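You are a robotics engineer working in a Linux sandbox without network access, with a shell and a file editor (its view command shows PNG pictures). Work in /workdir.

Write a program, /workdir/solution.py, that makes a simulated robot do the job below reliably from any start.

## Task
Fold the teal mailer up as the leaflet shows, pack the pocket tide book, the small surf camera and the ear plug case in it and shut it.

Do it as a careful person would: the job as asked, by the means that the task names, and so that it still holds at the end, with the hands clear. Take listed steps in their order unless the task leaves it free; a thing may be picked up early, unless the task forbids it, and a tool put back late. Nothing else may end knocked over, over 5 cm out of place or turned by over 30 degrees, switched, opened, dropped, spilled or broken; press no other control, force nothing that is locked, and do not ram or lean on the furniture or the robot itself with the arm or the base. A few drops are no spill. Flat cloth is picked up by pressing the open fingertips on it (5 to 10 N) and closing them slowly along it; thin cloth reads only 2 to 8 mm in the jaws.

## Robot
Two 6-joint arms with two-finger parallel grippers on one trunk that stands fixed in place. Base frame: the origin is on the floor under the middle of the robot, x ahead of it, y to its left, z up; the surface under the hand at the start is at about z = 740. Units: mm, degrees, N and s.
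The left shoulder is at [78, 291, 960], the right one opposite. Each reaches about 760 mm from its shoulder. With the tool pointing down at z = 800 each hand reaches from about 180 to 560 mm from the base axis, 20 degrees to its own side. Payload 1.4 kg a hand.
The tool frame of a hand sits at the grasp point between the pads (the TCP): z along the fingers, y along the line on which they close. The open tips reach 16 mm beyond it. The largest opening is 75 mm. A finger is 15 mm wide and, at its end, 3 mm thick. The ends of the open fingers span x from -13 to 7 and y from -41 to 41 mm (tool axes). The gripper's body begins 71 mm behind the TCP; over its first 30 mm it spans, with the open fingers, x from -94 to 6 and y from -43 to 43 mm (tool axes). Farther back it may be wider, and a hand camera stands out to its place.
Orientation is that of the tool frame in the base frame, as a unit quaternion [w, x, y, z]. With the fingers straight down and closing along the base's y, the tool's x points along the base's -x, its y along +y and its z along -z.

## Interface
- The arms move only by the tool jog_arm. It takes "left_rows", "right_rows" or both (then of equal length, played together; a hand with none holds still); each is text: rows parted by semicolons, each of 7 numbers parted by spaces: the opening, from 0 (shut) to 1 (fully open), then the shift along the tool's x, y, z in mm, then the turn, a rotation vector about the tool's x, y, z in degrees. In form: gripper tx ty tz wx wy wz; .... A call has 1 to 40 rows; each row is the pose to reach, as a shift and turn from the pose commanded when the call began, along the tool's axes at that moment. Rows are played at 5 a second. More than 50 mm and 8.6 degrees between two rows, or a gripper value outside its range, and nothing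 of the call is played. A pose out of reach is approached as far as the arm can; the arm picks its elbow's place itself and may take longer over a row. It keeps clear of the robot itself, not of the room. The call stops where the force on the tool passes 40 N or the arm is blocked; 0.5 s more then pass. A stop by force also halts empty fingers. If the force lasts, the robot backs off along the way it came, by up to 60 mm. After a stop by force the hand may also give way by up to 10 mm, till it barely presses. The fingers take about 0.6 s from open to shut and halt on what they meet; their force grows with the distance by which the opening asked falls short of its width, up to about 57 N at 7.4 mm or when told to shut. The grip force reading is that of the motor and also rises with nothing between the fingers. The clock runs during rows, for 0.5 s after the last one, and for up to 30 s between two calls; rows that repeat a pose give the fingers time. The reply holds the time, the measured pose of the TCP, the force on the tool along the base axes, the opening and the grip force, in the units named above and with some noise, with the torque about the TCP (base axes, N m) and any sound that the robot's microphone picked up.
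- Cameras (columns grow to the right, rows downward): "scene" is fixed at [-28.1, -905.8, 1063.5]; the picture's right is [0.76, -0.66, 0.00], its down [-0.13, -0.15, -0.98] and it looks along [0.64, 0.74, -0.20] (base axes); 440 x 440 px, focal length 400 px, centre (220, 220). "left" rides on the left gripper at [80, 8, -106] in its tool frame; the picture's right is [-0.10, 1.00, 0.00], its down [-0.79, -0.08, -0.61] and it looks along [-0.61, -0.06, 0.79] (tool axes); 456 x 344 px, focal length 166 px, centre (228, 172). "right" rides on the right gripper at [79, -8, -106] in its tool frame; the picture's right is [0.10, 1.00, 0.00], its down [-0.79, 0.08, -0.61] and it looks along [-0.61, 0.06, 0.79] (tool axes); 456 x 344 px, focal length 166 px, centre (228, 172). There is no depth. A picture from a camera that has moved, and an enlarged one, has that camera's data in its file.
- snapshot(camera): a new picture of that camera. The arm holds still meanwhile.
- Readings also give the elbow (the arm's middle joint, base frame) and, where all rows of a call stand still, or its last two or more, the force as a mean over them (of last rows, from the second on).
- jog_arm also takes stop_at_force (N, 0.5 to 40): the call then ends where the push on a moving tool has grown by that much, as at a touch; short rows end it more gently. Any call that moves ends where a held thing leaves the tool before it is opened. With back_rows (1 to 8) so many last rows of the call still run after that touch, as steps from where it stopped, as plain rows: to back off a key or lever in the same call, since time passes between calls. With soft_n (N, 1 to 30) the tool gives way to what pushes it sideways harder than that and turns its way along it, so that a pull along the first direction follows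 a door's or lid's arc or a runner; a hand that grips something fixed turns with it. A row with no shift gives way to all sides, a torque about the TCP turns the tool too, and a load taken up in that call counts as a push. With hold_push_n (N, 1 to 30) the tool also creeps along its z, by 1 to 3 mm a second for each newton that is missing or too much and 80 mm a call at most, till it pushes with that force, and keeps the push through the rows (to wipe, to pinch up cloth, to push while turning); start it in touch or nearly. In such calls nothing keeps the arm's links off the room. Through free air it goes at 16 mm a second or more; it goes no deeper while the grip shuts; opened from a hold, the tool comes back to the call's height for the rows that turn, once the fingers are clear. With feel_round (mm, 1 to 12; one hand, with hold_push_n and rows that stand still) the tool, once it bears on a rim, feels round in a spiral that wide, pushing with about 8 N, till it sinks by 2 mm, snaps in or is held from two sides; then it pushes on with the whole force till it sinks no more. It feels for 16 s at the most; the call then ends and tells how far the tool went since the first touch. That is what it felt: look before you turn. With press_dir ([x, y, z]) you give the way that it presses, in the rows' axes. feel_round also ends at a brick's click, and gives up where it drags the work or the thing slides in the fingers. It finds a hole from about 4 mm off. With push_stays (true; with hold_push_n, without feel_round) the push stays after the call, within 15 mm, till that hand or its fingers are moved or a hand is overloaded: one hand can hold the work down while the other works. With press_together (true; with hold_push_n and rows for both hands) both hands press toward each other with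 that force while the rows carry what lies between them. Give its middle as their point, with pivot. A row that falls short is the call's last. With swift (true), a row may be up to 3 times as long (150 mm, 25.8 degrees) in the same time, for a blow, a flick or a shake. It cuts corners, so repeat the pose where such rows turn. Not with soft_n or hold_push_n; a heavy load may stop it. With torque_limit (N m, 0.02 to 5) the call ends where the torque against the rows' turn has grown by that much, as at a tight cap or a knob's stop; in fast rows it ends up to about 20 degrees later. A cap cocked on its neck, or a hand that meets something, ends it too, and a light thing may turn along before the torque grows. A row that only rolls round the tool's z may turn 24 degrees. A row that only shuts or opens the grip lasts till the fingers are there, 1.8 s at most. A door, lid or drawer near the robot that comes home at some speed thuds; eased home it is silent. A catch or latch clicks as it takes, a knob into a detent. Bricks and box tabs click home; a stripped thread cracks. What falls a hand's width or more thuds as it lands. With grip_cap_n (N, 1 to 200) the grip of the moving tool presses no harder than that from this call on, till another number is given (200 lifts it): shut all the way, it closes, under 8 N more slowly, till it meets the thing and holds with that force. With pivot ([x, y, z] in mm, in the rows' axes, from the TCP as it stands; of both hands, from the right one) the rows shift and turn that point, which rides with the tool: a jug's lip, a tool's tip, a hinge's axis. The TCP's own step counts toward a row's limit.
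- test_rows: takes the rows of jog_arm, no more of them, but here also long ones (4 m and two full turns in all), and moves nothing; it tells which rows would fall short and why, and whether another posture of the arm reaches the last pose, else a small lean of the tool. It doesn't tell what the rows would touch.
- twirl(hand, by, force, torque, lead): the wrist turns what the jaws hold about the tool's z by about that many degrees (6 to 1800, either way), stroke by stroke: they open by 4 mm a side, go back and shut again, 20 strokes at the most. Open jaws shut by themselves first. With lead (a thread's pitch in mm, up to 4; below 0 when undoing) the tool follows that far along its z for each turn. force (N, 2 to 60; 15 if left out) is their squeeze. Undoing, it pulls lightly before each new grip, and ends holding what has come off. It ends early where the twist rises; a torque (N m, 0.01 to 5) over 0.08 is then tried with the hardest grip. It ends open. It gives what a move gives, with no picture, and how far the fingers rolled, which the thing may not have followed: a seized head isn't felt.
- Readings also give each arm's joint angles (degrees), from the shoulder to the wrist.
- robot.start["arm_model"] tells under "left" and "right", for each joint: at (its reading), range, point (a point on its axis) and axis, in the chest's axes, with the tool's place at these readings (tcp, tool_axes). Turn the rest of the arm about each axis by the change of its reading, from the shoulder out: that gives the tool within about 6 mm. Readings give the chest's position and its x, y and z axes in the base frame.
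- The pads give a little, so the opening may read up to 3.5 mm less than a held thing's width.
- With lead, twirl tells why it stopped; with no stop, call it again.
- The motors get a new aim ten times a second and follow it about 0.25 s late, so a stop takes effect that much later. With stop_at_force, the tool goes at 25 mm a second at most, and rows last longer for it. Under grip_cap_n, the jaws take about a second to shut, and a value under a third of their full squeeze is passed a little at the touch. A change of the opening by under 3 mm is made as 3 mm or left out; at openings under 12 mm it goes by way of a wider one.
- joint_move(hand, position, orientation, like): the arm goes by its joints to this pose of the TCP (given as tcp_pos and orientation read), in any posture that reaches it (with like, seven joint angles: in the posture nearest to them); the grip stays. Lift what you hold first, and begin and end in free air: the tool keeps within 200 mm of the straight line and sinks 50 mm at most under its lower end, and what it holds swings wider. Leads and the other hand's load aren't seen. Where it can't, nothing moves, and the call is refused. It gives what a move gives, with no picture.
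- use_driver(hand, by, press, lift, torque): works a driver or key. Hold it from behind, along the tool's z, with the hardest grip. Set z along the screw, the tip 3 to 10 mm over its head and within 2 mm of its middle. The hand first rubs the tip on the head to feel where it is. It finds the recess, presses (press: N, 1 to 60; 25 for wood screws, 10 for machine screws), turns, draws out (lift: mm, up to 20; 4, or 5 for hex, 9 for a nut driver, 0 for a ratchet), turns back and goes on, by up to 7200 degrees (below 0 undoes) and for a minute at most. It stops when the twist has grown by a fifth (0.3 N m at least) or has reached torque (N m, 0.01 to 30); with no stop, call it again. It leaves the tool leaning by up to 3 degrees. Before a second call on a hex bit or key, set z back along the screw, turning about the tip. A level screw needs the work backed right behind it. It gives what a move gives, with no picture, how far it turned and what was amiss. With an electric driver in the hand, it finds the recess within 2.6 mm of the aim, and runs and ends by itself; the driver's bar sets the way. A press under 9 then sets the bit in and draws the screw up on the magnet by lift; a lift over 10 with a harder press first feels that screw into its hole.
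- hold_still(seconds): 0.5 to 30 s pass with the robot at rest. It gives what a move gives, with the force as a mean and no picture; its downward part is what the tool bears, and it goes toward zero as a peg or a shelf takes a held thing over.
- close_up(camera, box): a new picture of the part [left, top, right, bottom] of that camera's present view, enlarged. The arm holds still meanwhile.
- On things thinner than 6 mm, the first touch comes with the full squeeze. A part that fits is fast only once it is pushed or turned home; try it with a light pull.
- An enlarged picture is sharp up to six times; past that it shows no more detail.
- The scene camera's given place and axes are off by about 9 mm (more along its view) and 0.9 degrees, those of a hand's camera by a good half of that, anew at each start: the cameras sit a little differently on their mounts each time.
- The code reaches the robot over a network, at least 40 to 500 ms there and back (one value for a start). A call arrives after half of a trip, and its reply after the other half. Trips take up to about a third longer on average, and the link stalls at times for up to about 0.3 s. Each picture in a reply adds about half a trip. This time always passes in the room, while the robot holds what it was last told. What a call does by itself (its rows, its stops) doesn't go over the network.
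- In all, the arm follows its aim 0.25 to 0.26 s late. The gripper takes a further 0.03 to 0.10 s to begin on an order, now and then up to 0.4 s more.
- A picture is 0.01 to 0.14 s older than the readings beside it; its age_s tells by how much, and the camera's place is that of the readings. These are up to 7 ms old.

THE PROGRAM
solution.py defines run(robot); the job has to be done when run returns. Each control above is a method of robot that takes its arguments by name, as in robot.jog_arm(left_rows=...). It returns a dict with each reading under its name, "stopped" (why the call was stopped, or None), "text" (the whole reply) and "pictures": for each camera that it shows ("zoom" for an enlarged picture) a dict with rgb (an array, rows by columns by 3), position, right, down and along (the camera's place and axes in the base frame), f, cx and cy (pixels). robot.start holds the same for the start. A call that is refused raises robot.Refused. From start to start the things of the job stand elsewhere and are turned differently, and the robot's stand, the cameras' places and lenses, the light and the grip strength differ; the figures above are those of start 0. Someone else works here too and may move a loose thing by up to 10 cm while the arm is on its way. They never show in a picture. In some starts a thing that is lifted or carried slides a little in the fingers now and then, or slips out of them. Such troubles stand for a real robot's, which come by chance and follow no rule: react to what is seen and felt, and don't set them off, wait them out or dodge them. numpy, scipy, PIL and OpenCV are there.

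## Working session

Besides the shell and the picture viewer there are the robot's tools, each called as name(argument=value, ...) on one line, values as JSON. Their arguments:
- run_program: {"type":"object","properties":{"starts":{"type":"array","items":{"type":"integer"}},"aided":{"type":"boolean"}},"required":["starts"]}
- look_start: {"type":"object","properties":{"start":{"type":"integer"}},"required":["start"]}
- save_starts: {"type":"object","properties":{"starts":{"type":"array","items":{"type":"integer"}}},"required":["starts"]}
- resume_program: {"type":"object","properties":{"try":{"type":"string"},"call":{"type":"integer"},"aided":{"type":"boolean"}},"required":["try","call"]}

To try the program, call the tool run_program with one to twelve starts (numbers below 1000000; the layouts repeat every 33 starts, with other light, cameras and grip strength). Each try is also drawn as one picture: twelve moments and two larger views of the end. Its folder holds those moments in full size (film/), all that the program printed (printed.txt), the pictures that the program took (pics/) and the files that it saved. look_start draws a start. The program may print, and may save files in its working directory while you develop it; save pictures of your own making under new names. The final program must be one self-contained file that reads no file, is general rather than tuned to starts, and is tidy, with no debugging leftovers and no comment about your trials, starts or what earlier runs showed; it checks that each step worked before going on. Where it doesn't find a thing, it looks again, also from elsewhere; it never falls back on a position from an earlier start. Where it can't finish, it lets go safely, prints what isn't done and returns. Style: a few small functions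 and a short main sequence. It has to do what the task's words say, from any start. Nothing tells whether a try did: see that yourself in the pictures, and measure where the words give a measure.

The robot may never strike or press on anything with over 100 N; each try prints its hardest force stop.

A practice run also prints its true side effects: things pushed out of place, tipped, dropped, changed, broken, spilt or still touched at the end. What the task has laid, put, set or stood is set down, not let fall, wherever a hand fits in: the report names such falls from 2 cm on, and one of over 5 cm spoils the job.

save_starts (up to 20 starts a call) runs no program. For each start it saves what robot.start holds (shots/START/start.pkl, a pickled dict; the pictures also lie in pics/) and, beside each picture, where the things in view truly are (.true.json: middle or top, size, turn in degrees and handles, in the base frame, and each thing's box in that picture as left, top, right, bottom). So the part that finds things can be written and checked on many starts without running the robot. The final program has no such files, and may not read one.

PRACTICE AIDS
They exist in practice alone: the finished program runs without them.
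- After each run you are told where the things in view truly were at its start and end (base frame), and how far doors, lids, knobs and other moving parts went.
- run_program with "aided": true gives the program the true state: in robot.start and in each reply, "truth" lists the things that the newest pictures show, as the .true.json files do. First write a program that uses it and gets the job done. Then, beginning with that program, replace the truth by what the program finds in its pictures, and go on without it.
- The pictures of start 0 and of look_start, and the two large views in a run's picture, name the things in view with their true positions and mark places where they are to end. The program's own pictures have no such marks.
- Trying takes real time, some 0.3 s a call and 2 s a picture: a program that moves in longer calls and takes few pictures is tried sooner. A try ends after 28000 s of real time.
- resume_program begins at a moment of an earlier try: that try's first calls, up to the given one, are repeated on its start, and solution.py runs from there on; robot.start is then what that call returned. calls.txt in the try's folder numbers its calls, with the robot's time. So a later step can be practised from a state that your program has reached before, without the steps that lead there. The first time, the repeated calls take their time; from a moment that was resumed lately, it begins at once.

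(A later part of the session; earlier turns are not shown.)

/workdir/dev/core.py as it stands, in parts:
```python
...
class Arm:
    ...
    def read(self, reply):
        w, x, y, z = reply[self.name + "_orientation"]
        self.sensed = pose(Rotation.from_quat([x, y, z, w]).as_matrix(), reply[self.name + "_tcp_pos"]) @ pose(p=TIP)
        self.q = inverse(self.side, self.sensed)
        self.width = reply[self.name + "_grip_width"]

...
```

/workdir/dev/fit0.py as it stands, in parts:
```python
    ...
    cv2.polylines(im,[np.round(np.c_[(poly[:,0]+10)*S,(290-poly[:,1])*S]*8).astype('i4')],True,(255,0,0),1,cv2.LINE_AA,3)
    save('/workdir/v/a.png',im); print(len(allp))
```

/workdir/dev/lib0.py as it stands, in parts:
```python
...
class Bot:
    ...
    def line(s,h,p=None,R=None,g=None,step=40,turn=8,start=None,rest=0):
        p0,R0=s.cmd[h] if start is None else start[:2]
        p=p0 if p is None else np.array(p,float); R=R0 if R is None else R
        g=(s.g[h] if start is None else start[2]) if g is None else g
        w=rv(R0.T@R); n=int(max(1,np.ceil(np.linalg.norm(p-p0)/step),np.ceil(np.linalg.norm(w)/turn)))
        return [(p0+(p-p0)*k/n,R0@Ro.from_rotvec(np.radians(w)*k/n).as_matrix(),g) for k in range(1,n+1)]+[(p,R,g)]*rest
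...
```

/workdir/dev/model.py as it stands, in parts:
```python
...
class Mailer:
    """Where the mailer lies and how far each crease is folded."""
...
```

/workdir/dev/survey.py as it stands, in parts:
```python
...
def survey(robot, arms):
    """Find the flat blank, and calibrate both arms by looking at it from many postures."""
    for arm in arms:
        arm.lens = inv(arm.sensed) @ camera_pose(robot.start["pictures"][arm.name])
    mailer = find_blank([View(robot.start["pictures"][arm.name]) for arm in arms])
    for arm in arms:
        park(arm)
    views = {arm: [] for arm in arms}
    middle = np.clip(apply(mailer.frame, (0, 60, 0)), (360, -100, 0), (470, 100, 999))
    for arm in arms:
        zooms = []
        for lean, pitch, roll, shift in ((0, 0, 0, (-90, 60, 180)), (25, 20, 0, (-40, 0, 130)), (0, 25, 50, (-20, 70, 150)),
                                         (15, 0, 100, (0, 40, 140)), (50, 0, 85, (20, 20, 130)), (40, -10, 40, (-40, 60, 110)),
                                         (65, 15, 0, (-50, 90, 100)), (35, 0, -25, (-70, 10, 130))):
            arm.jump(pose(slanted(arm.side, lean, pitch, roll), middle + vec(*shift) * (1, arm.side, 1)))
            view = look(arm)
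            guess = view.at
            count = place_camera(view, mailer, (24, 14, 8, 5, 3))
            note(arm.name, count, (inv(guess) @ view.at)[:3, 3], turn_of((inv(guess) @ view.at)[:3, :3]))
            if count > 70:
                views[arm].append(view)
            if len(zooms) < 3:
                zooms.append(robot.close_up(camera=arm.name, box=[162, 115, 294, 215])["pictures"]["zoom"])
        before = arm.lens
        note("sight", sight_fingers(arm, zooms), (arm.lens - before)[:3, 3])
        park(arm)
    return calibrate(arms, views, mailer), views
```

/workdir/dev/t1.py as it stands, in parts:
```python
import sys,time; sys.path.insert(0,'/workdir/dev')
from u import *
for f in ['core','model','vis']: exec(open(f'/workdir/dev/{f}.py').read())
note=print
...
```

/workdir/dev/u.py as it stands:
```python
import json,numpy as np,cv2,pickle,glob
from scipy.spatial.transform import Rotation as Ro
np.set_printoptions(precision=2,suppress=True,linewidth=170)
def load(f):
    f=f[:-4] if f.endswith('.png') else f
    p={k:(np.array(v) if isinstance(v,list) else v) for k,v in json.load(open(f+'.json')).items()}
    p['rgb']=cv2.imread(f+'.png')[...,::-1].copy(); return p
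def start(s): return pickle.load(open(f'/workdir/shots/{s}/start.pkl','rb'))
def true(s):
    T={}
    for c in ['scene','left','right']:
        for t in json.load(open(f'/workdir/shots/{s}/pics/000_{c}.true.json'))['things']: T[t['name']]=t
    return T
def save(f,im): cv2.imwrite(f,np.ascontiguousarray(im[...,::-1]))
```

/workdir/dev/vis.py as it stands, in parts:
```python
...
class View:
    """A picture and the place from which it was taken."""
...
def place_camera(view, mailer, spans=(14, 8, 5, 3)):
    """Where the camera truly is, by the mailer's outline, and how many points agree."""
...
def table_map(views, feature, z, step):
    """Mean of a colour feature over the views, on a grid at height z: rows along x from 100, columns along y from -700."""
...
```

resume_program(try="014_start18", call=1, aided=true)

```text
start 18: the program ran to its end; ended at 35 s after 21 calls; force stops 0; side effects: lost mailer front is still touched; lost mailer lid is still touched; picture: runs/023_start18/film.png
truly, at the start (base frame, mm): teal mailer middle [433.0, 79.0, 741.0], turned 175.0 degrees; pocket tide book middle [633.0, 312.0, 748.0], turned 135.0 degrees; teal mailer inside top [432.0, 75.0, 743.0], turned 175.0 degrees; small surf camera middle [420.0, -291.0, 752.0], turned 172.0 degrees; ear plug case middle [297.0, 305.0, 749.0], turned -176.0 degrees; teal mailer right back ear middle [315.0, 4.0, 741.0], turned to 0.0 degrees (shut 90.0, open 0.0); teal mailer right lid wing middle [316.0, -82.0, 741.0], turned to 0.0 degrees (shut 90.0, open 0.0); teal mailer right wall top middle [276.0, 92.0, 741.0], turned to -0.0 degrees (shut 90.0, open 0.0); teal mailer right inner wall middle [242.0, 95.0, 741.0], turned to -0.0 degrees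 (shut 90.0, open 0.0); teal mailer right outer wall middle [311.0, 89.0, 741.0], turned to -0.0 degrees (shut 90.0, open 0.0); teal mailer right front ear middle [329.0, 172.0, 741.0], turned to -0.0 degrees (shut 90.0, open 0.0); teal mailer back wall middle [426.0, -7.0, 741.0], turned to -0.0 degrees (shut 90.0, open 0.0); teal mailer lid middle [418.0, -90.0, 741.0], turned to -0.0 degrees (shut 90.0, open 0.0); teal mailer front wall middle [440.0, 164.0, 741.0], turned to 0.0 degrees (shut 90.0, open 0.0); teal mailer tuck flap middle [412.0, -170.0, 741.0], turned to -0.0 degrees (shut 90.0, open 0.0); teal mailer left lid wing middle [521.0, -99.0, 741.0], turned to 0.0 degrees (shut 90.0, open 0.0)
truly, at the end (base frame, mm): teal mailer middle [440.0, 95.0, 742.0], turned 174.0 degrees; pocket tide book middle [633.0, 312.0, 748.0], turned 135.0 degrees; teal mailer inside top [439.0, 91.0, 743.0], turned 174.0 degrees; small surf camera middle [420.0, -291.0, 752.0], turned 172.0 degrees; ear plug case middle [297.0, 305.0, 749.0], turned -176.0 degrees; teal mailer lid middle [423.0, -74.0, 741.0], turned to 0.0 degrees (shut 90.0, open 0.0); teal mailer front wall middle [448.0, 180.0, 741.0], turned to 0.0 degrees (shut 90.0, open 0.0); teal mailer back wall middle [431.0, 10.0, 742.0], turned to -0.0 degrees (shut 90.0, open 0.0); teal mailer right front ear middle [338.0, 190.0, 742.0], turned to 0.2 degrees (shut 90.0, open 0.0); teal mailer right lid wing middle [321.0, -64.0, 742.0], turned to 0.2 degrees (shut 90.0, open 0.0); teal mailer tuck flap middle [415.0, -153.0, 742.0], turned to 0.4 degrees (shut 90.0, open 0.0); teal mailer right outer wall middle [318.0, 107.0, 742.0], turned to 0.0 degrees (shut 90.0, open 0.0); teal mailer left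 lid wing middle [525.0, -84.0, 742.0], turned to 0.2 degrees (shut 90.0, open 0.0); teal mailer right back ear middle [321.0, 22.0, 742.0], turned to 0.4 degrees (shut 90.0, open 0.0); teal mailer left back ear middle [542.0, 0.0, 742.0], turned to 0.2 degrees (shut 90.0, open 0.0); teal mailer right wall top middle [283.0, 111.0, 742.0], turned to 0.0 degrees (shut 90.0, open 0.0)
truly, parts that move: teal mailer right back ear turns from 90 (shut) to 0 (open) degrees: 0 at the start, 0 to 0.4 on the way, 0.4 at the end; teal mailer right lid wing turns from 90 (shut) to 0 (open) degrees: 0 at the start, 0 to 0.2 on the way, 0.2 at the end; teal mailer right wall top turns from 90 (shut) to 0 (open) degrees: -0 at the start, -0 to -0 on the way, 0 at the end; teal mailer right inner wall turns from 90 (shut) to 0 (open) degrees: -0 at the start, -0 to -0 on the way, -0 at the end; teal mailer right outer wall turns from 90 (shut) to 0 (open) degrees: -0 at the start, -0 to -0 on the way, 0 at the end; teal mailer right front ear turns from 90 (shut) to 0 (open) degrees: -0 at the start, -0 to 0.2 on the way, 0.2 at the end; teal mailer back wall turns from 90 (shut) to 0 (open) degrees: -0 at the start, -0 to -0 on the way, -0 at the end; teal mailer lid turns from 90 (shut) to 0 (open) degrees: -0 at the start, -0 to -0 on the way, 0 at the end
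```

```bash
cd /workdir; cut -c1-160 runs/023_start18/log.txt
```

```text
t2 l[269.4 382.8 929. ] e[-0.6  2.8 -1. ] F[-1.  0. -0.] w75 M(433 79 175 t0) 
t4 r[ 271.6 -379.6  929.9] e[ 1.6  0.4 -0.1] F[ 1. -0.  0.] w75 M(433 79 175 t0) 
t6 l[446.5  83.2 787.1] e[-1.3 -2.3  4.3] F[-6.  3.  0.] w75 M(433 79 175 t0) 
t7 l[445.1  83.8 748.8] e[-2.7 -1.6  0. ] F[ 1. -1.  2.] w75 M(433 79 175 t0) 
t8 l[444.3  85.2 744.4] e[-3.5 -0.2  1.6] F[-1. -0. 10.] w75 M(433 79 175 t0) 
t10 l[406.8  83.9 745.4] e[ 9.  -1.5  2.6] F[ 5. -0.  5.] w75 M(412 81 177 t0) 
t12 l[435.7  87.3 744.5] e[-12.1   1.9   1.7] F[-6.  2.  6.] w75 M(427 81 177 t0) 
t14 l[435.2  91.3 744.7] e[-12.6   5.9   1.9] F[-2.  1.  6.] w75 M(433 80 176 t0) 
t17 l[424.5  90.6 745.8] e[-23.3   5.2   3. ] F[ 0. -2.  7.] w75 M(436 78 176 t0) 
t18 l[426.8  89.4 746.3] e[-21.    4.    3.5] F[ 2. -2.  3.] w75 M(438 78 176 t0) 
t20 l[437.5  89.9 745.5] e[-10.3   4.4   2.7] F[-4.  3.  3.] w75 M(444 76 175 t0) 
t23 l[433.3  87.  745.9] e[-14.5   1.5   3.1] F[-1. -1.  3.] w75 M(449 73 175 t0) 
t24 l[446.8  83.8 781.1] e[-1.  -1.7 -1.7] F[-1. -1. -1.] w0 M(450 74 175 t0) 
two hands
t25 l[446.1 158.9 775.7] e[-1.7  3.4 -7.1] F[-1. -1. -1.] w0 M(450 74 175 t0) 
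t27 r[442.3 -67.  783.6] e[-5.5 -2.5  0.8] F[-4. -0.  0.] w75 M(450 74 175 t0) 
t28 l[446.3 158.6 747.2] e[-1.4  3.2 -1.6] F[ 0. -0.  1.] w0 r[445.4 -65.1 747.1] e[-2.4 -0.6 -1.7] F[0. 0. 2.] w0 M(450 74 175 t0) 
t29 l[445.5 159.2 743.7] e[-2.2  3.7  0.9] F[-3.  2.  9.] w0 r[444.8 -66.3 743.7] e[-3.  -1.7  0.9] F[-3. -2.  9.] w0 M(450 74 175 t0) 
t31 l[418.  147.5 745.4] e[25.2  6.8  2.6] F[7. 2. 4.] w0 r[473.2 -56.2 744.8] e[-29.6  -6.4   2. ] F[-7. -2.  8.] w0 M(452 78 180 t0) 
t33 l[421.5 151.1 744.5] e[-26.2  -4.3   1.7] F[-7. -1.  8.] w0 r[462.9 -61.4 744.3] e[15.1  3.1  1.5] F[4. 1. 2.] w0 M(453 77 179 t0) 
t35 l[413.8 179.5 744. ] e[ 6.  -6.   1.2] F[ 3. -2.  2.] w0 r[430.  -40.  744.6] e[22.2 -5.5  1.8] F[ 8. -0.  3.] w0 M(440 95 174 t0) 
```

```bash
cd /workdir
cat > dev/t2.py <<'EOF'
import sys,time; sys.path.insert(0,'/workdir/dev')
from u import *
for f in ['core','model','vis']: exec(open(f'/workdir/dev/{f}.py').read())
tiles=[]
for s in range(33):
    d=start(s);m=true(s)['teal mailer'];M=Mailer(*m['centre'][:2],m['yaw'])
    V=[View(d['pictures'][h]) for h in ('left','right')]
    for v in V: place_camera(v,M,(24,14,8,5,3))
    im=np.stack([table_map(V,lambda c:c[...,k],740,5) for k in range(3)],-1)[::-1,::-1]
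    im=np.clip(im,0,255).astype('u1').copy()
    for x in (300,400,500,600): cv2.line(im,(0,(850-x)//5),(6,(850-x)//5),(255,255,0))
    cv2.line(im,(140,0),(140,6),(255,255,0))
    cv2.putText(im,str(s),(240,145),0,.5,(255,255,0))
    tiles.append(im)
tiles+=[tiles[0]*0]*3
save('/workdir/v/a.png',np.vstack([np.hstack(tiles[i:i+6]) for i in range(0,36,6)]))
EOF
python3 dev/t2.py
```

```text
(no output)
```

View /workdir/v/a.png

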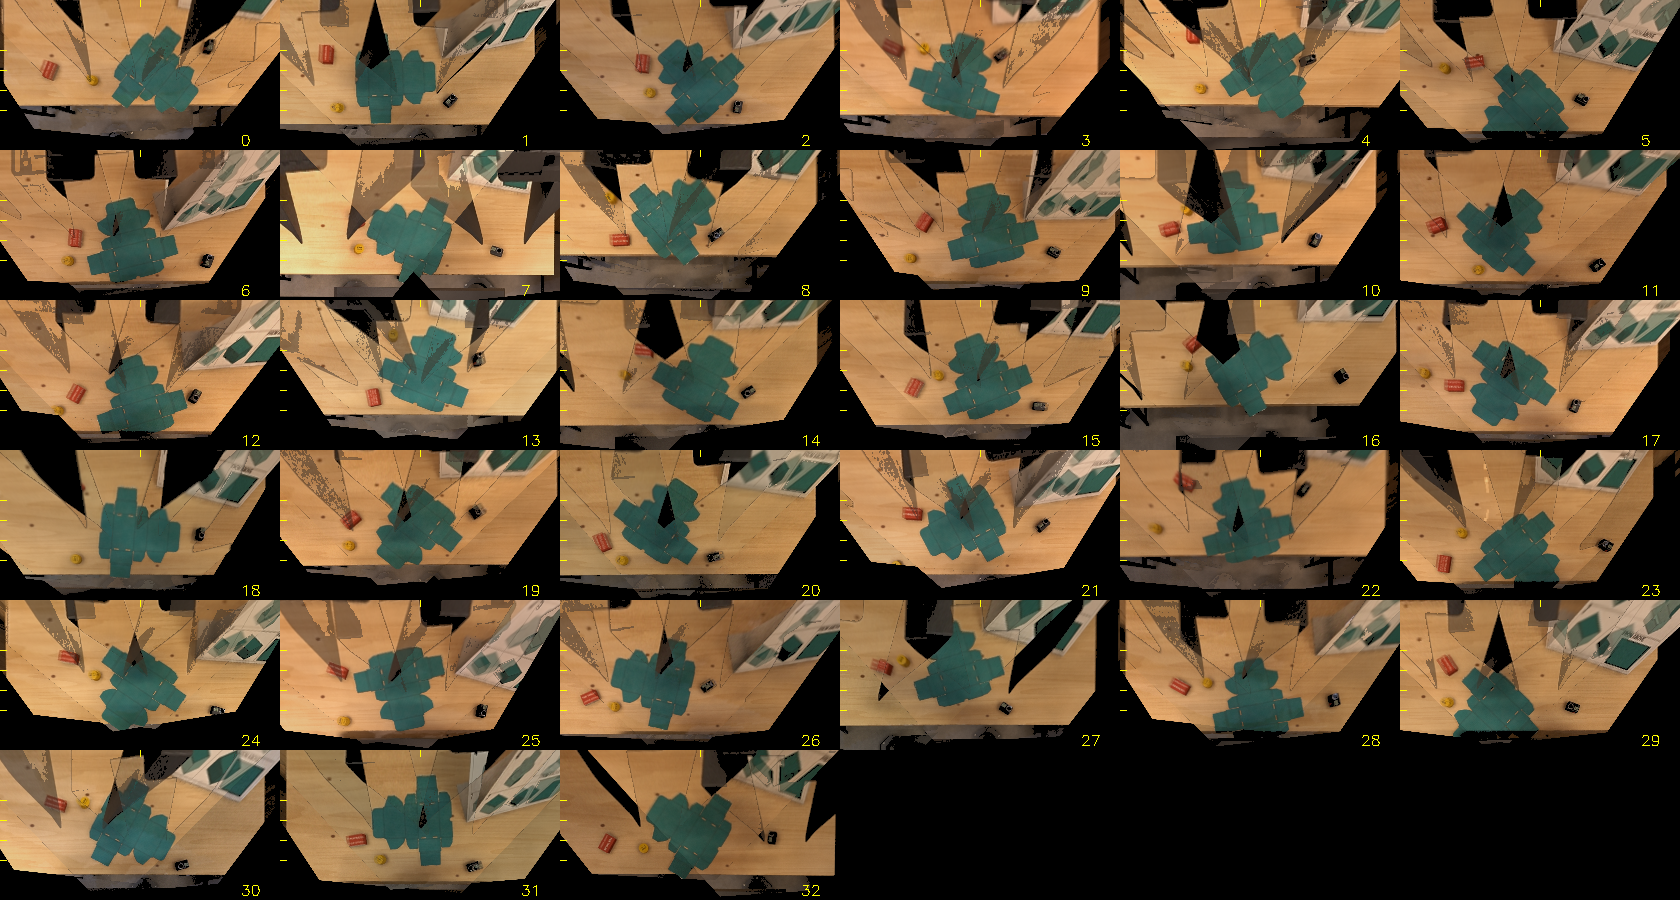

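```bash
cd /workdir; cat > dev/t2.py <<'EOF'
import sys,time; sys.path.insert(0,'/workdir/dev')
from u import *
for f in ['core','model','vis']: exec(open(f'/workdir/dev/{f}.py').read())
tiles=[]
for s in (6,26,31,25,12,28):
    d=start(s);m=true(s)['teal mailer'];M=Mailer(*m['centre'][:2],m['yaw'])
    V=[View(d['pictures'][h]) for h in ('right',)]
    for v in V: place_camera(v,M,(24,14,8,5,3))
    im=np.stack([table_map(V,lambda c:c[...,k],740,2.5) for k in range(3)],-1)[::-1,::-1]
    im=np.clip(im,0,255).astype('u1').copy()
    for x in (300,400,500,600,700):
        for y in range(-600,300,100): cv2.circle(im,(int((700-y)/2.5),int((850-x)/2.5)),1+(y==0)+(x==500),(255,0,255),-1)
    cv2.putText(im,str(s),(500,290),0,.5,(255,255,0))
    sc=cv2.resize(np.asarray(d['pictures']['scene']['rgb']),(300,300))
    tiles.append(np.hstack([im[:,160:],sc]))
save('/workdir/v/a.png',np.vstack([np.hstack(tiles[i:i+2]) for i in range(0,6,2)]))
EOF
python3 dev/t2.py
```

```text
(no output)
```

View /workdir/v/a.png

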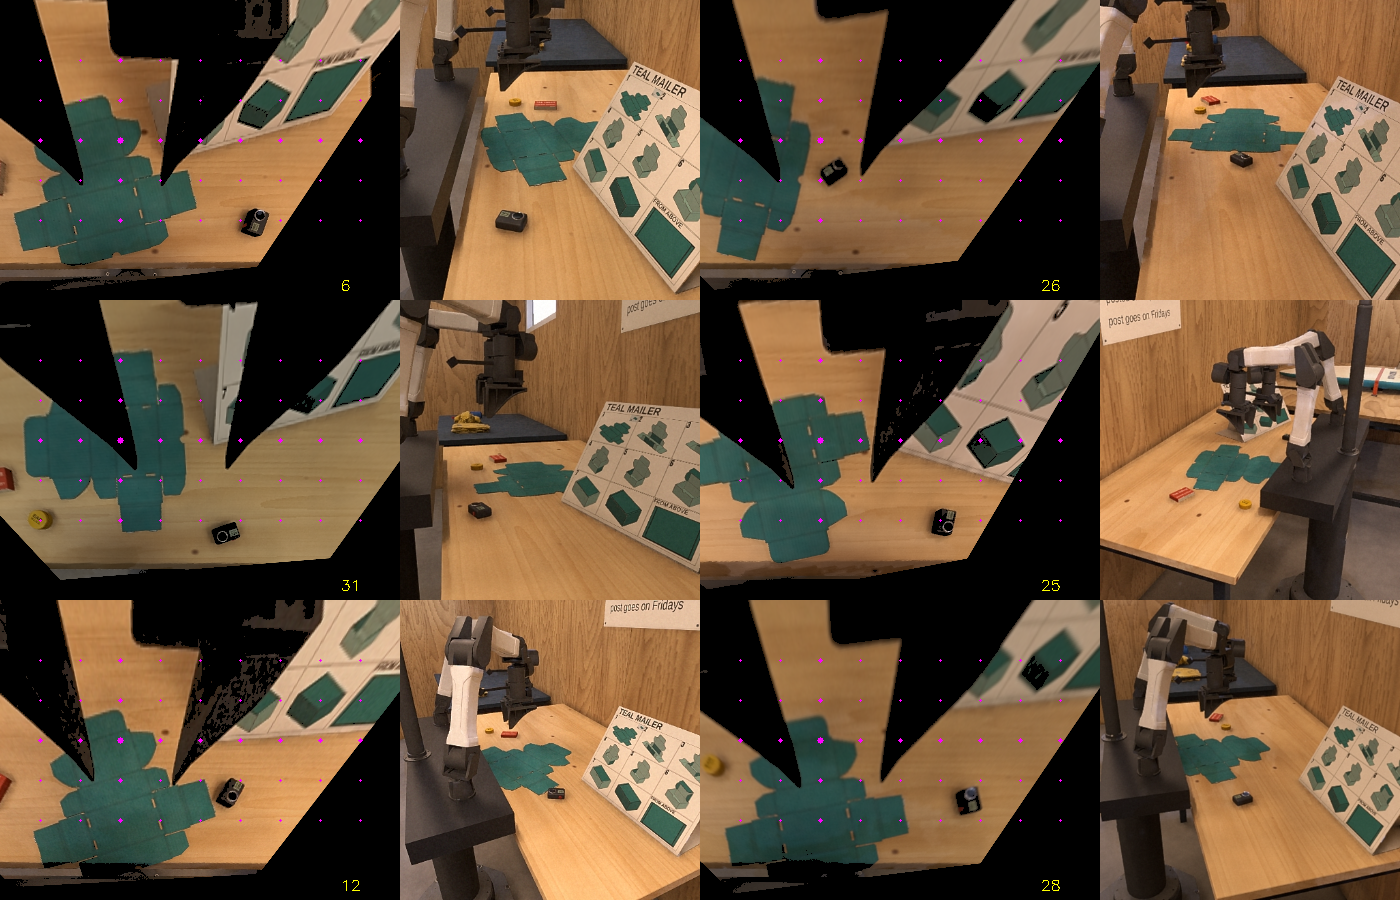

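```bash
cd /workdir; ls dev runs; wc -l dev/*.py
```

```text
dev:
aid.py
aid0.py
an1.py
an2.py
an3.py
cal.pkl
core.py
e1.py
e10.py
e11.py
e12.py
e13.py
e14.py
e2.py
e3.py
e4.py
e5.py
e6.py
e7.py
e8.py
e9.py
fit0.py
lib0.py
mk.sh
model.py
sheet.py
survey.py
t1.py
t2.py
u.py
vis.py

runs:
003_start0
004_start14
005_start22
006_start22
007_start22
008_start12
009_start18
010_start18
011_start18
012_start22
013_start14
013_start15
014_start18
015_start18
015_start22
016_start18
017_start18
018_start18
019_start18
020_start18
021_start18
022_start18
023_start18
   46 dev/aid.py
   13 dev/aid0.py
   24 dev/an1.py
   18 dev/an2.py
   29 dev/an3.py
  222 dev/core.py
   29 dev/e1.py
   13 dev/e10.py
   36 dev/e11.py
   23 dev/e12.py
   20 dev/e13.py
   27 dev/e14.py
   18 dev/e2.py
   16 dev/e3.py
   36 dev/e4.py
   23 dev/e5.py
   29 dev/e6.py
   20 dev/e7.py
   24 dev/e8.py
   32 dev/e9.py
   71 dev/fit0.py
   74 dev/lib0.py
   88 dev/model.py
   13 dev/sheet.py
   38 dev/survey.py
   12 dev/t1.py
   16 dev/t2.py
   14 dev/u.py
  166 dev/vis.py
 1190 total
```

```bash
cd /workdir/dev; cat mk.sh core.py model.py
```

```text
#!/bin/sh
cd /workdir/dev; cat "$@" > ../solution.py; python3 -m py_compile ../solution.py
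import numpy as np
import cv2
from scipy.optimize import least_squares
from scipy.spatial.transform import Rotation

TABLE = 740.0
X, Y, Z = np.eye(3)
FLIP = np.diag([-1.0, 1.0, -1.0])
TIP = np.array([2.0, 0.0, 16.0])                      # middle of the fingers' ends, tool frame
LOW = np.array([-148, -88, 2, -88, 2, -118.0])
HIGH = np.array([173, 118, 175, 88, 178, 118.0])
STIFFNESS = np.array([80, 80, 80, 10, 10, 10.0])      # N m / rad
FRICTION = np.array([0.27, 0.95, 0.55, 0.45, 0.6, 0.45])  # degrees by which a moving joint trails


class Trouble(Exception):
    """A step did not work."""


# ---------------------------------------------------------------- geometry

def vec(*values):
    return np.array(values, float)


def unit(v):
    return v / np.linalg.norm(v)


def turn(rotvec):
    """Rotation matrix of a rotation vector in degrees."""
    return cv2.Rodrigues(np.radians(np.asarray(rotvec, float)))[0]


def turn_of(R):
    return np.degrees(Rotation.from_matrix(R).as_rotvec())


def pose(R=np.eye(3), p=(0, 0, 0)):
    T = np.eye(4)
    T[:3, :3], T[:3, 3] = R, p
    return T


def small(x):
    """Pose of a shift and a rotation vector."""
    return pose(turn(x[3:6]), x[:3])


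def inv(T):
    return pose(T[:3, :3].T, -T[:3, :3].T @ T[:3, 3])


def apply(T, points):
    return np.asarray(points, float) @ T[:3, :3].T + T[:3, 3]


def yaw_of(T):
    return np.degrees(np.arctan2(T[1, 0], T[0, 0]))


def wrap(degrees):
    return (degrees + 180) % 360 - 180


def on_table(x, y, yaw):
    return pose(turn(yaw * Z), (x, y, TABLE))


def forward(side, q):
    """Pose of the fingers' ends, and the joints' points and axes."""
    R, p = np.eye(3), vec(60, 300 * side, 960)
    points, axes = [], []
    for axis, angle, link in zip((-side * Z, Y, Y, Y, side * X, side * Z), q - vec(0, 0, 90, 90, 90, 0),
                                 ((20, 0, 0), (0, 0, 264), (245, 0, 60), (0, 0, -74), (0, 0, 0), (-44, 0, -166.3))):
        points.append(p)
        axes.append(R @ axis)
        R = R @ turn(axis * angle)
        p = p + R @ link
    return pose(R @ FLIP, p + R @ FLIP @ TIP), np.array(points), np.array(axes)


def inverse(side, T):
    """Joint angles for a pose of the fingers' ends; NaN where it is too far."""
    w = apply(T, -TIP - (44, 0, 166.3)) - (60, 300 * side, 960)
    swing = np.arctan2(w[1], w[0])
    pitch, tilt, roll = Rotation.from_matrix(turn(-np.degrees(swing) * Z) @ T[:3, :3] @ FLIP).as_euler("YXZ")
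    r, z = np.hypot(w[0], w[1]) - 20 + 74 * np.sin(pitch), w[2] + 74 * np.cos(pitch)
    span, upper, fore = np.hypot(r, z), 264, np.hypot(245, 60)
    if not 100 < span < upper + fore:
        return np.full(6, np.nan)
    shoulder = np.arctan2(r, z) - np.arccos((upper ** 2 + span ** 2 - fore ** 2) / (2 * upper * span))
    elbow = np.pi - np.arccos((upper ** 2 + fore ** 2 - span ** 2) / (2 * upper * fore)) + np.arctan2(60, 245)
    return np.degrees([-side * swing, shoulder, elbow, pitch - shoulder - elbow + np.pi,
                       side * tilt + np.pi / 2, side * roll])


def between(A, B, share):
    R = A[:3, :3] @ turn(share * turn_of(A[:3, :3].T @ B[:3, :3]))
    return pose(R, A[:3, 3] + share * (B[:3, 3] - A[:3, 3]))


# ---------------------------------------------------------------- arms

class Arm:
    """One arm, moved in true coordinates: its calibration, friction and give are allowed for."""

    def __init__(self, robot, name):
        self.robot, self.name, self.side = robot, name, 1 if name == "left" else -1
        self.errors = np.zeros(15)          # joint offsets, base shift and turn, camera turn
        self.lens = None                    # the camera's pose in the frame of the fingers' ends
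        self.read(robot.start)
        self.sent = self.sensed
        self.aim, self.opening = self.at, self.width
        self.force, self.drag, self.trim = np.zeros(3), np.zeros(6), np.zeros(6)
        self.bearing = np.zeros(3)          # where on the hand the force acts

    def read(self, reply):
        w, x, y, z = reply[self.name + "_orientation"]
        self.sensed = pose(Rotation.from_quat([x, y, z, w]).as_matrix(), reply[self.name + "_tcp_pos"]) @ pose(p=TIP)
        self.q = inverse(self.side, self.sensed)
        self.width = reply[self.name + "_grip_width"]

    def true_pose(self, q, errors):
        return self.mount(errors) @ forward(self.side, q + errors[:6])[0]

    def mount(self, errors):
        foot = pose(p=(60, 300 * self.side, 900))
        return foot @ small(errors[6:12]) @ inv(foot)

    @property
    def at(self):
        return self.true_pose(self.q, self.errors)

    def joints(self, T):
        return inverse(self.side, inv(self.mount(self.errors)) @ T) - self.errors[:6]

    def reaches(self, T, spare=3):
        q = self.joints(T)
        return bool(np.all((q > LOW + spare) & (q < HIGH - spare))) and q[2] > 22

    def command(self, T, force, before):
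        """The pose to command so that the fingers' ends come to T and push with this force."""
        q = self.joints(T)
        if np.isnan(q).any():
            raise Trouble(f"the {self.name} hand cannot reach {T[:3, 3].round()}")
        self.drag = np.clip(self.drag + np.nan_to_num(q - self.joints(before)) / 0.25, -1, 1)
        tool, points, axes = forward(self.side, q)
        torque = np.cross(axes, apply(tool, self.bearing) - points) @ force / 1000
        return forward(self.side, q + np.degrees(torque / STIFFNESS) + FRICTION * self.drag + self.trim)[0]

    def plan(self, way, speed):
        """Commanded poses and openings, row by row, along way points (pose, opening, force)."""
        rows = []
        for point in way:
            T, opening, force = (tuple(point) + (None, None))[:3] if isinstance(point, tuple) else (point, None, None)
            opening = self.opening if opening is None else opening
            force = np.zeros(3) if force is None else np.asarray(force, float)
            A, F, before = self.aim, self.force, self.aim
            count = int(np.ceil(max(np.linalg.norm(T[:3, 3] - A[:3, 3]) / (speed / 5), np.linalg.norm(force - F) / 4,
                                    np.linalg.norm(turn_of(A[:3, :3].T @ T[:3, :3])) / min(6, speed / 12), 1) - 1e-6))
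            for k in range(1, count + 1):
                step = between(A, T, k / count)
                rows.append((self.command(step, F + (force - F) * k / count, before), opening))
                before = step
            self.aim, self.opening, self.force = T, opening, force
        return rows

    def text(self, rows):
        back = inv(self.sent @ pose(p=-TIP))
        steps = [(back @ T @ pose(p=-TIP), opening) for T, opening in rows]
        return "; ".join(" ".join(f"{v:.3f}" for v in (min(opening / 75, 1), *T[:3, 3], *turn_of(T[:3, :3])))
                         for T, opening in steps)

    def move(self, *way, speed=120, rest=1, **options):
        return play({self: self.plan(way, speed)}, rest, **options)

    def jump(self, T):
        """Go by the joints, through free air; this also puts the commanded pose beyond doubt."""
        self.force, self.drag, self.trim = np.zeros(3), np.zeros(6), np.zeros(6)
        q = self.joints(T)
        if np.isnan(q).any():
            raise Trouble(f"the {self.name} hand cannot reach {T[:3, 3].round()}")
        sent = forward(self.side, q)[0]
        x, y, z, w = Rotation.from_matrix(sent[:3, :3]).as_quat()
        reply = self.robot.joint_move(hand=self.name, position=apply(sent, -TIP).tolist(), orientation=[w, x, y, z],
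                                      like=np.insert(q, 2, 0).tolist())
        self.sent, self.aim = sent, T
        self.read(reply)
        watch(reply, [self])

    def settle(self, within=0.8):
        """In free air, work off what is left between the aim and the true place."""
        for _ in range(3):
            if np.linalg.norm(self.at[:3, 3] - self.aim[:3, 3]) < within:
                return
            miss = self.joints(self.aim) - self.q
            held = inverse(self.side, self.sent) - self.q
            moving = np.abs(miss) > 0.06
            self.drag = np.where(moving, np.sign(miss), self.drag)
            self.trim += np.where(moving & (np.sign(held) == np.sign(miss)), 0.8 * miss, 0)
            self.move(self.aim, rest=2)


def play(plans, rest=1, **options):
    """Play the planned rows of one or both arms together."""
    count = max(len(rows) for rows in plans.values()) + rest
    plans = {arm: rows + rows[-1:] * (count - len(rows)) for arm, rows in plans.items()}
    for first in range(0, count, 40):
        part = {arm: rows[first:first + 40] for arm, rows in plans.items()}
        reply = next(iter(plans)).robot.jog_arm(**{arm.name + "_rows": arm.text(rows) for arm, rows in part.items()}, **options)
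        for arm, rows in part.items():
            arm.read(reply)
            arm.sent = rows[-1][0]
        if reply["stopped"] or "out of reach" in reply["text"]:
            for arm in plans:
                arm.sent, arm.aim, arm.force = arm.sensed, arm.at, np.zeros(3)
            break
    watch(reply, list(plans))
    return reply


# ---------------------------------------------------------------- the mailer

BOARD = 2.8


def box(x0, x1, y0, y1):
    return [(x0, y0), (x1, y0), (x1, y1), (x0, y1)]


def panels():
    """Each panel's parent, a point on its crease, the way it extends from there, and its outline.

    The mailer's frame lies under the middle of its floor: x to its right, y toward the lid."""
    tuck = [(75, 221.7), (75, 258), (72, 269), (65, 276), (55, 279)]
    table = {"floor": (None, (0, 0), X, box(-90.7, 90.7, -54, 54)),
             "front": ("floor", (0, -54), -Y, box(-87.4, 87.4, -117, -54)),
             "back": ("floor", (0, 54), Y, box(-87.4, 87.4, 54, 117)),
             "lid": ("back", (0, 117), Y, box(-80.5, 80.5, 117, 221.7)),
             "tuck": ("lid", (0, 221.7), Y, tuck + [(-x, y) for x, y in tuck[::-1]])}
    ear = vec((87.4, 57.5), (133, 57.5), (136, 60), (136, 100), (111, 113.5), (87.4, 115))
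    wing = vec((80, 118), (92, 121), (105, 130), (118, 144), (131, 163), (131, 196), (80, 213))
    inner = vec((160.5, -51), (222.5, -49), (222.5, 49), (160.5, 51))
    for s in (1, -1):
        for name, parent, crease, shape in (("front ear", "front", 87.4, ear * (1, -1)), ("back ear", "back", 87.4, ear),
                                            ("wing", "lid", 79.6, wing), ("outer", "floor", 90.7, box(90.7, 153.8, -56, 56)),
                                            ("top", ("outer", s), 153.8, box(153.8, 160.5, -52, 52)),
                                            ("inner", ("top", s), 160.5, inner)):
            table[name, s] = (parent, (s * crease, 0), s * X, np.asarray(shape) * (s, 1))
    return {name: (parent, vec(*at, BOARD / 2), way, np.c_[shape, np.full(len(shape), BOARD / 2)])
            for name, (parent, at, way, shape) in table.items()}


PANELS = panels()
CREASES = [name for name in PANELS if name != "floor"]


class Mailer:
    """Where the mailer lies and how far each crease is folded."""

    def __init__(self, x, y, yaw):
        self.state = {"x": x, "y": y, "yaw": yaw, **{name: 0.0 for name in CREASES}}

    def __getitem__(self, name):
        return self.state[name]

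    def but(self, changes):
        other = Mailer(0, 0, 0)
        other.state = {**self.state, **changes}
        return other

    @property
    def frame(self):
        return on_table(self["x"], self["y"], self["yaw"])

    def poses(self):
        """For each panel, the pose that takes its points on the flat blank to where they are now."""
        poses = {"floor": self.frame}
        for name in CREASES:
            parent, at, way, _ = PANELS[name]
            R = turn(self[name] * vec(way[1], -way[0], 0))
            poses[name] = poses[parent] @ pose(R, at - R @ at)
        return poses

    def shapes(self):
        return {name: apply(T, PANELS[name][3]) for name, T in self.poses().items()}


def rim_points(step=6):
    """Points along the edges of all panels: their panel, place and the edge's direction."""
    owners, points, ways = [], [], []
    for index, (_, _, _, shape) in enumerate(PANELS.values()):
        for a, b in zip(shape, np.roll(shape, -1, 0)):
            count = int(np.linalg.norm(b - a) / step)
            for k in range(count):
                owners.append(index)
                points.append(a + (b - a) * (k + 0.5) / count)
                ways.append(unit(b - a))
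    return np.array(owners), np.array(points), np.array(ways)


RIM_OWNER, RIM, RIM_WAY = rim_points()


def rim(mailer, points=RIM):
    T = np.array(list(mailer.poses().values()))[RIM_OWNER]
    return np.einsum("nij,nj->ni", T[:, :3, :3], points) + T[:, :3, 3]
```

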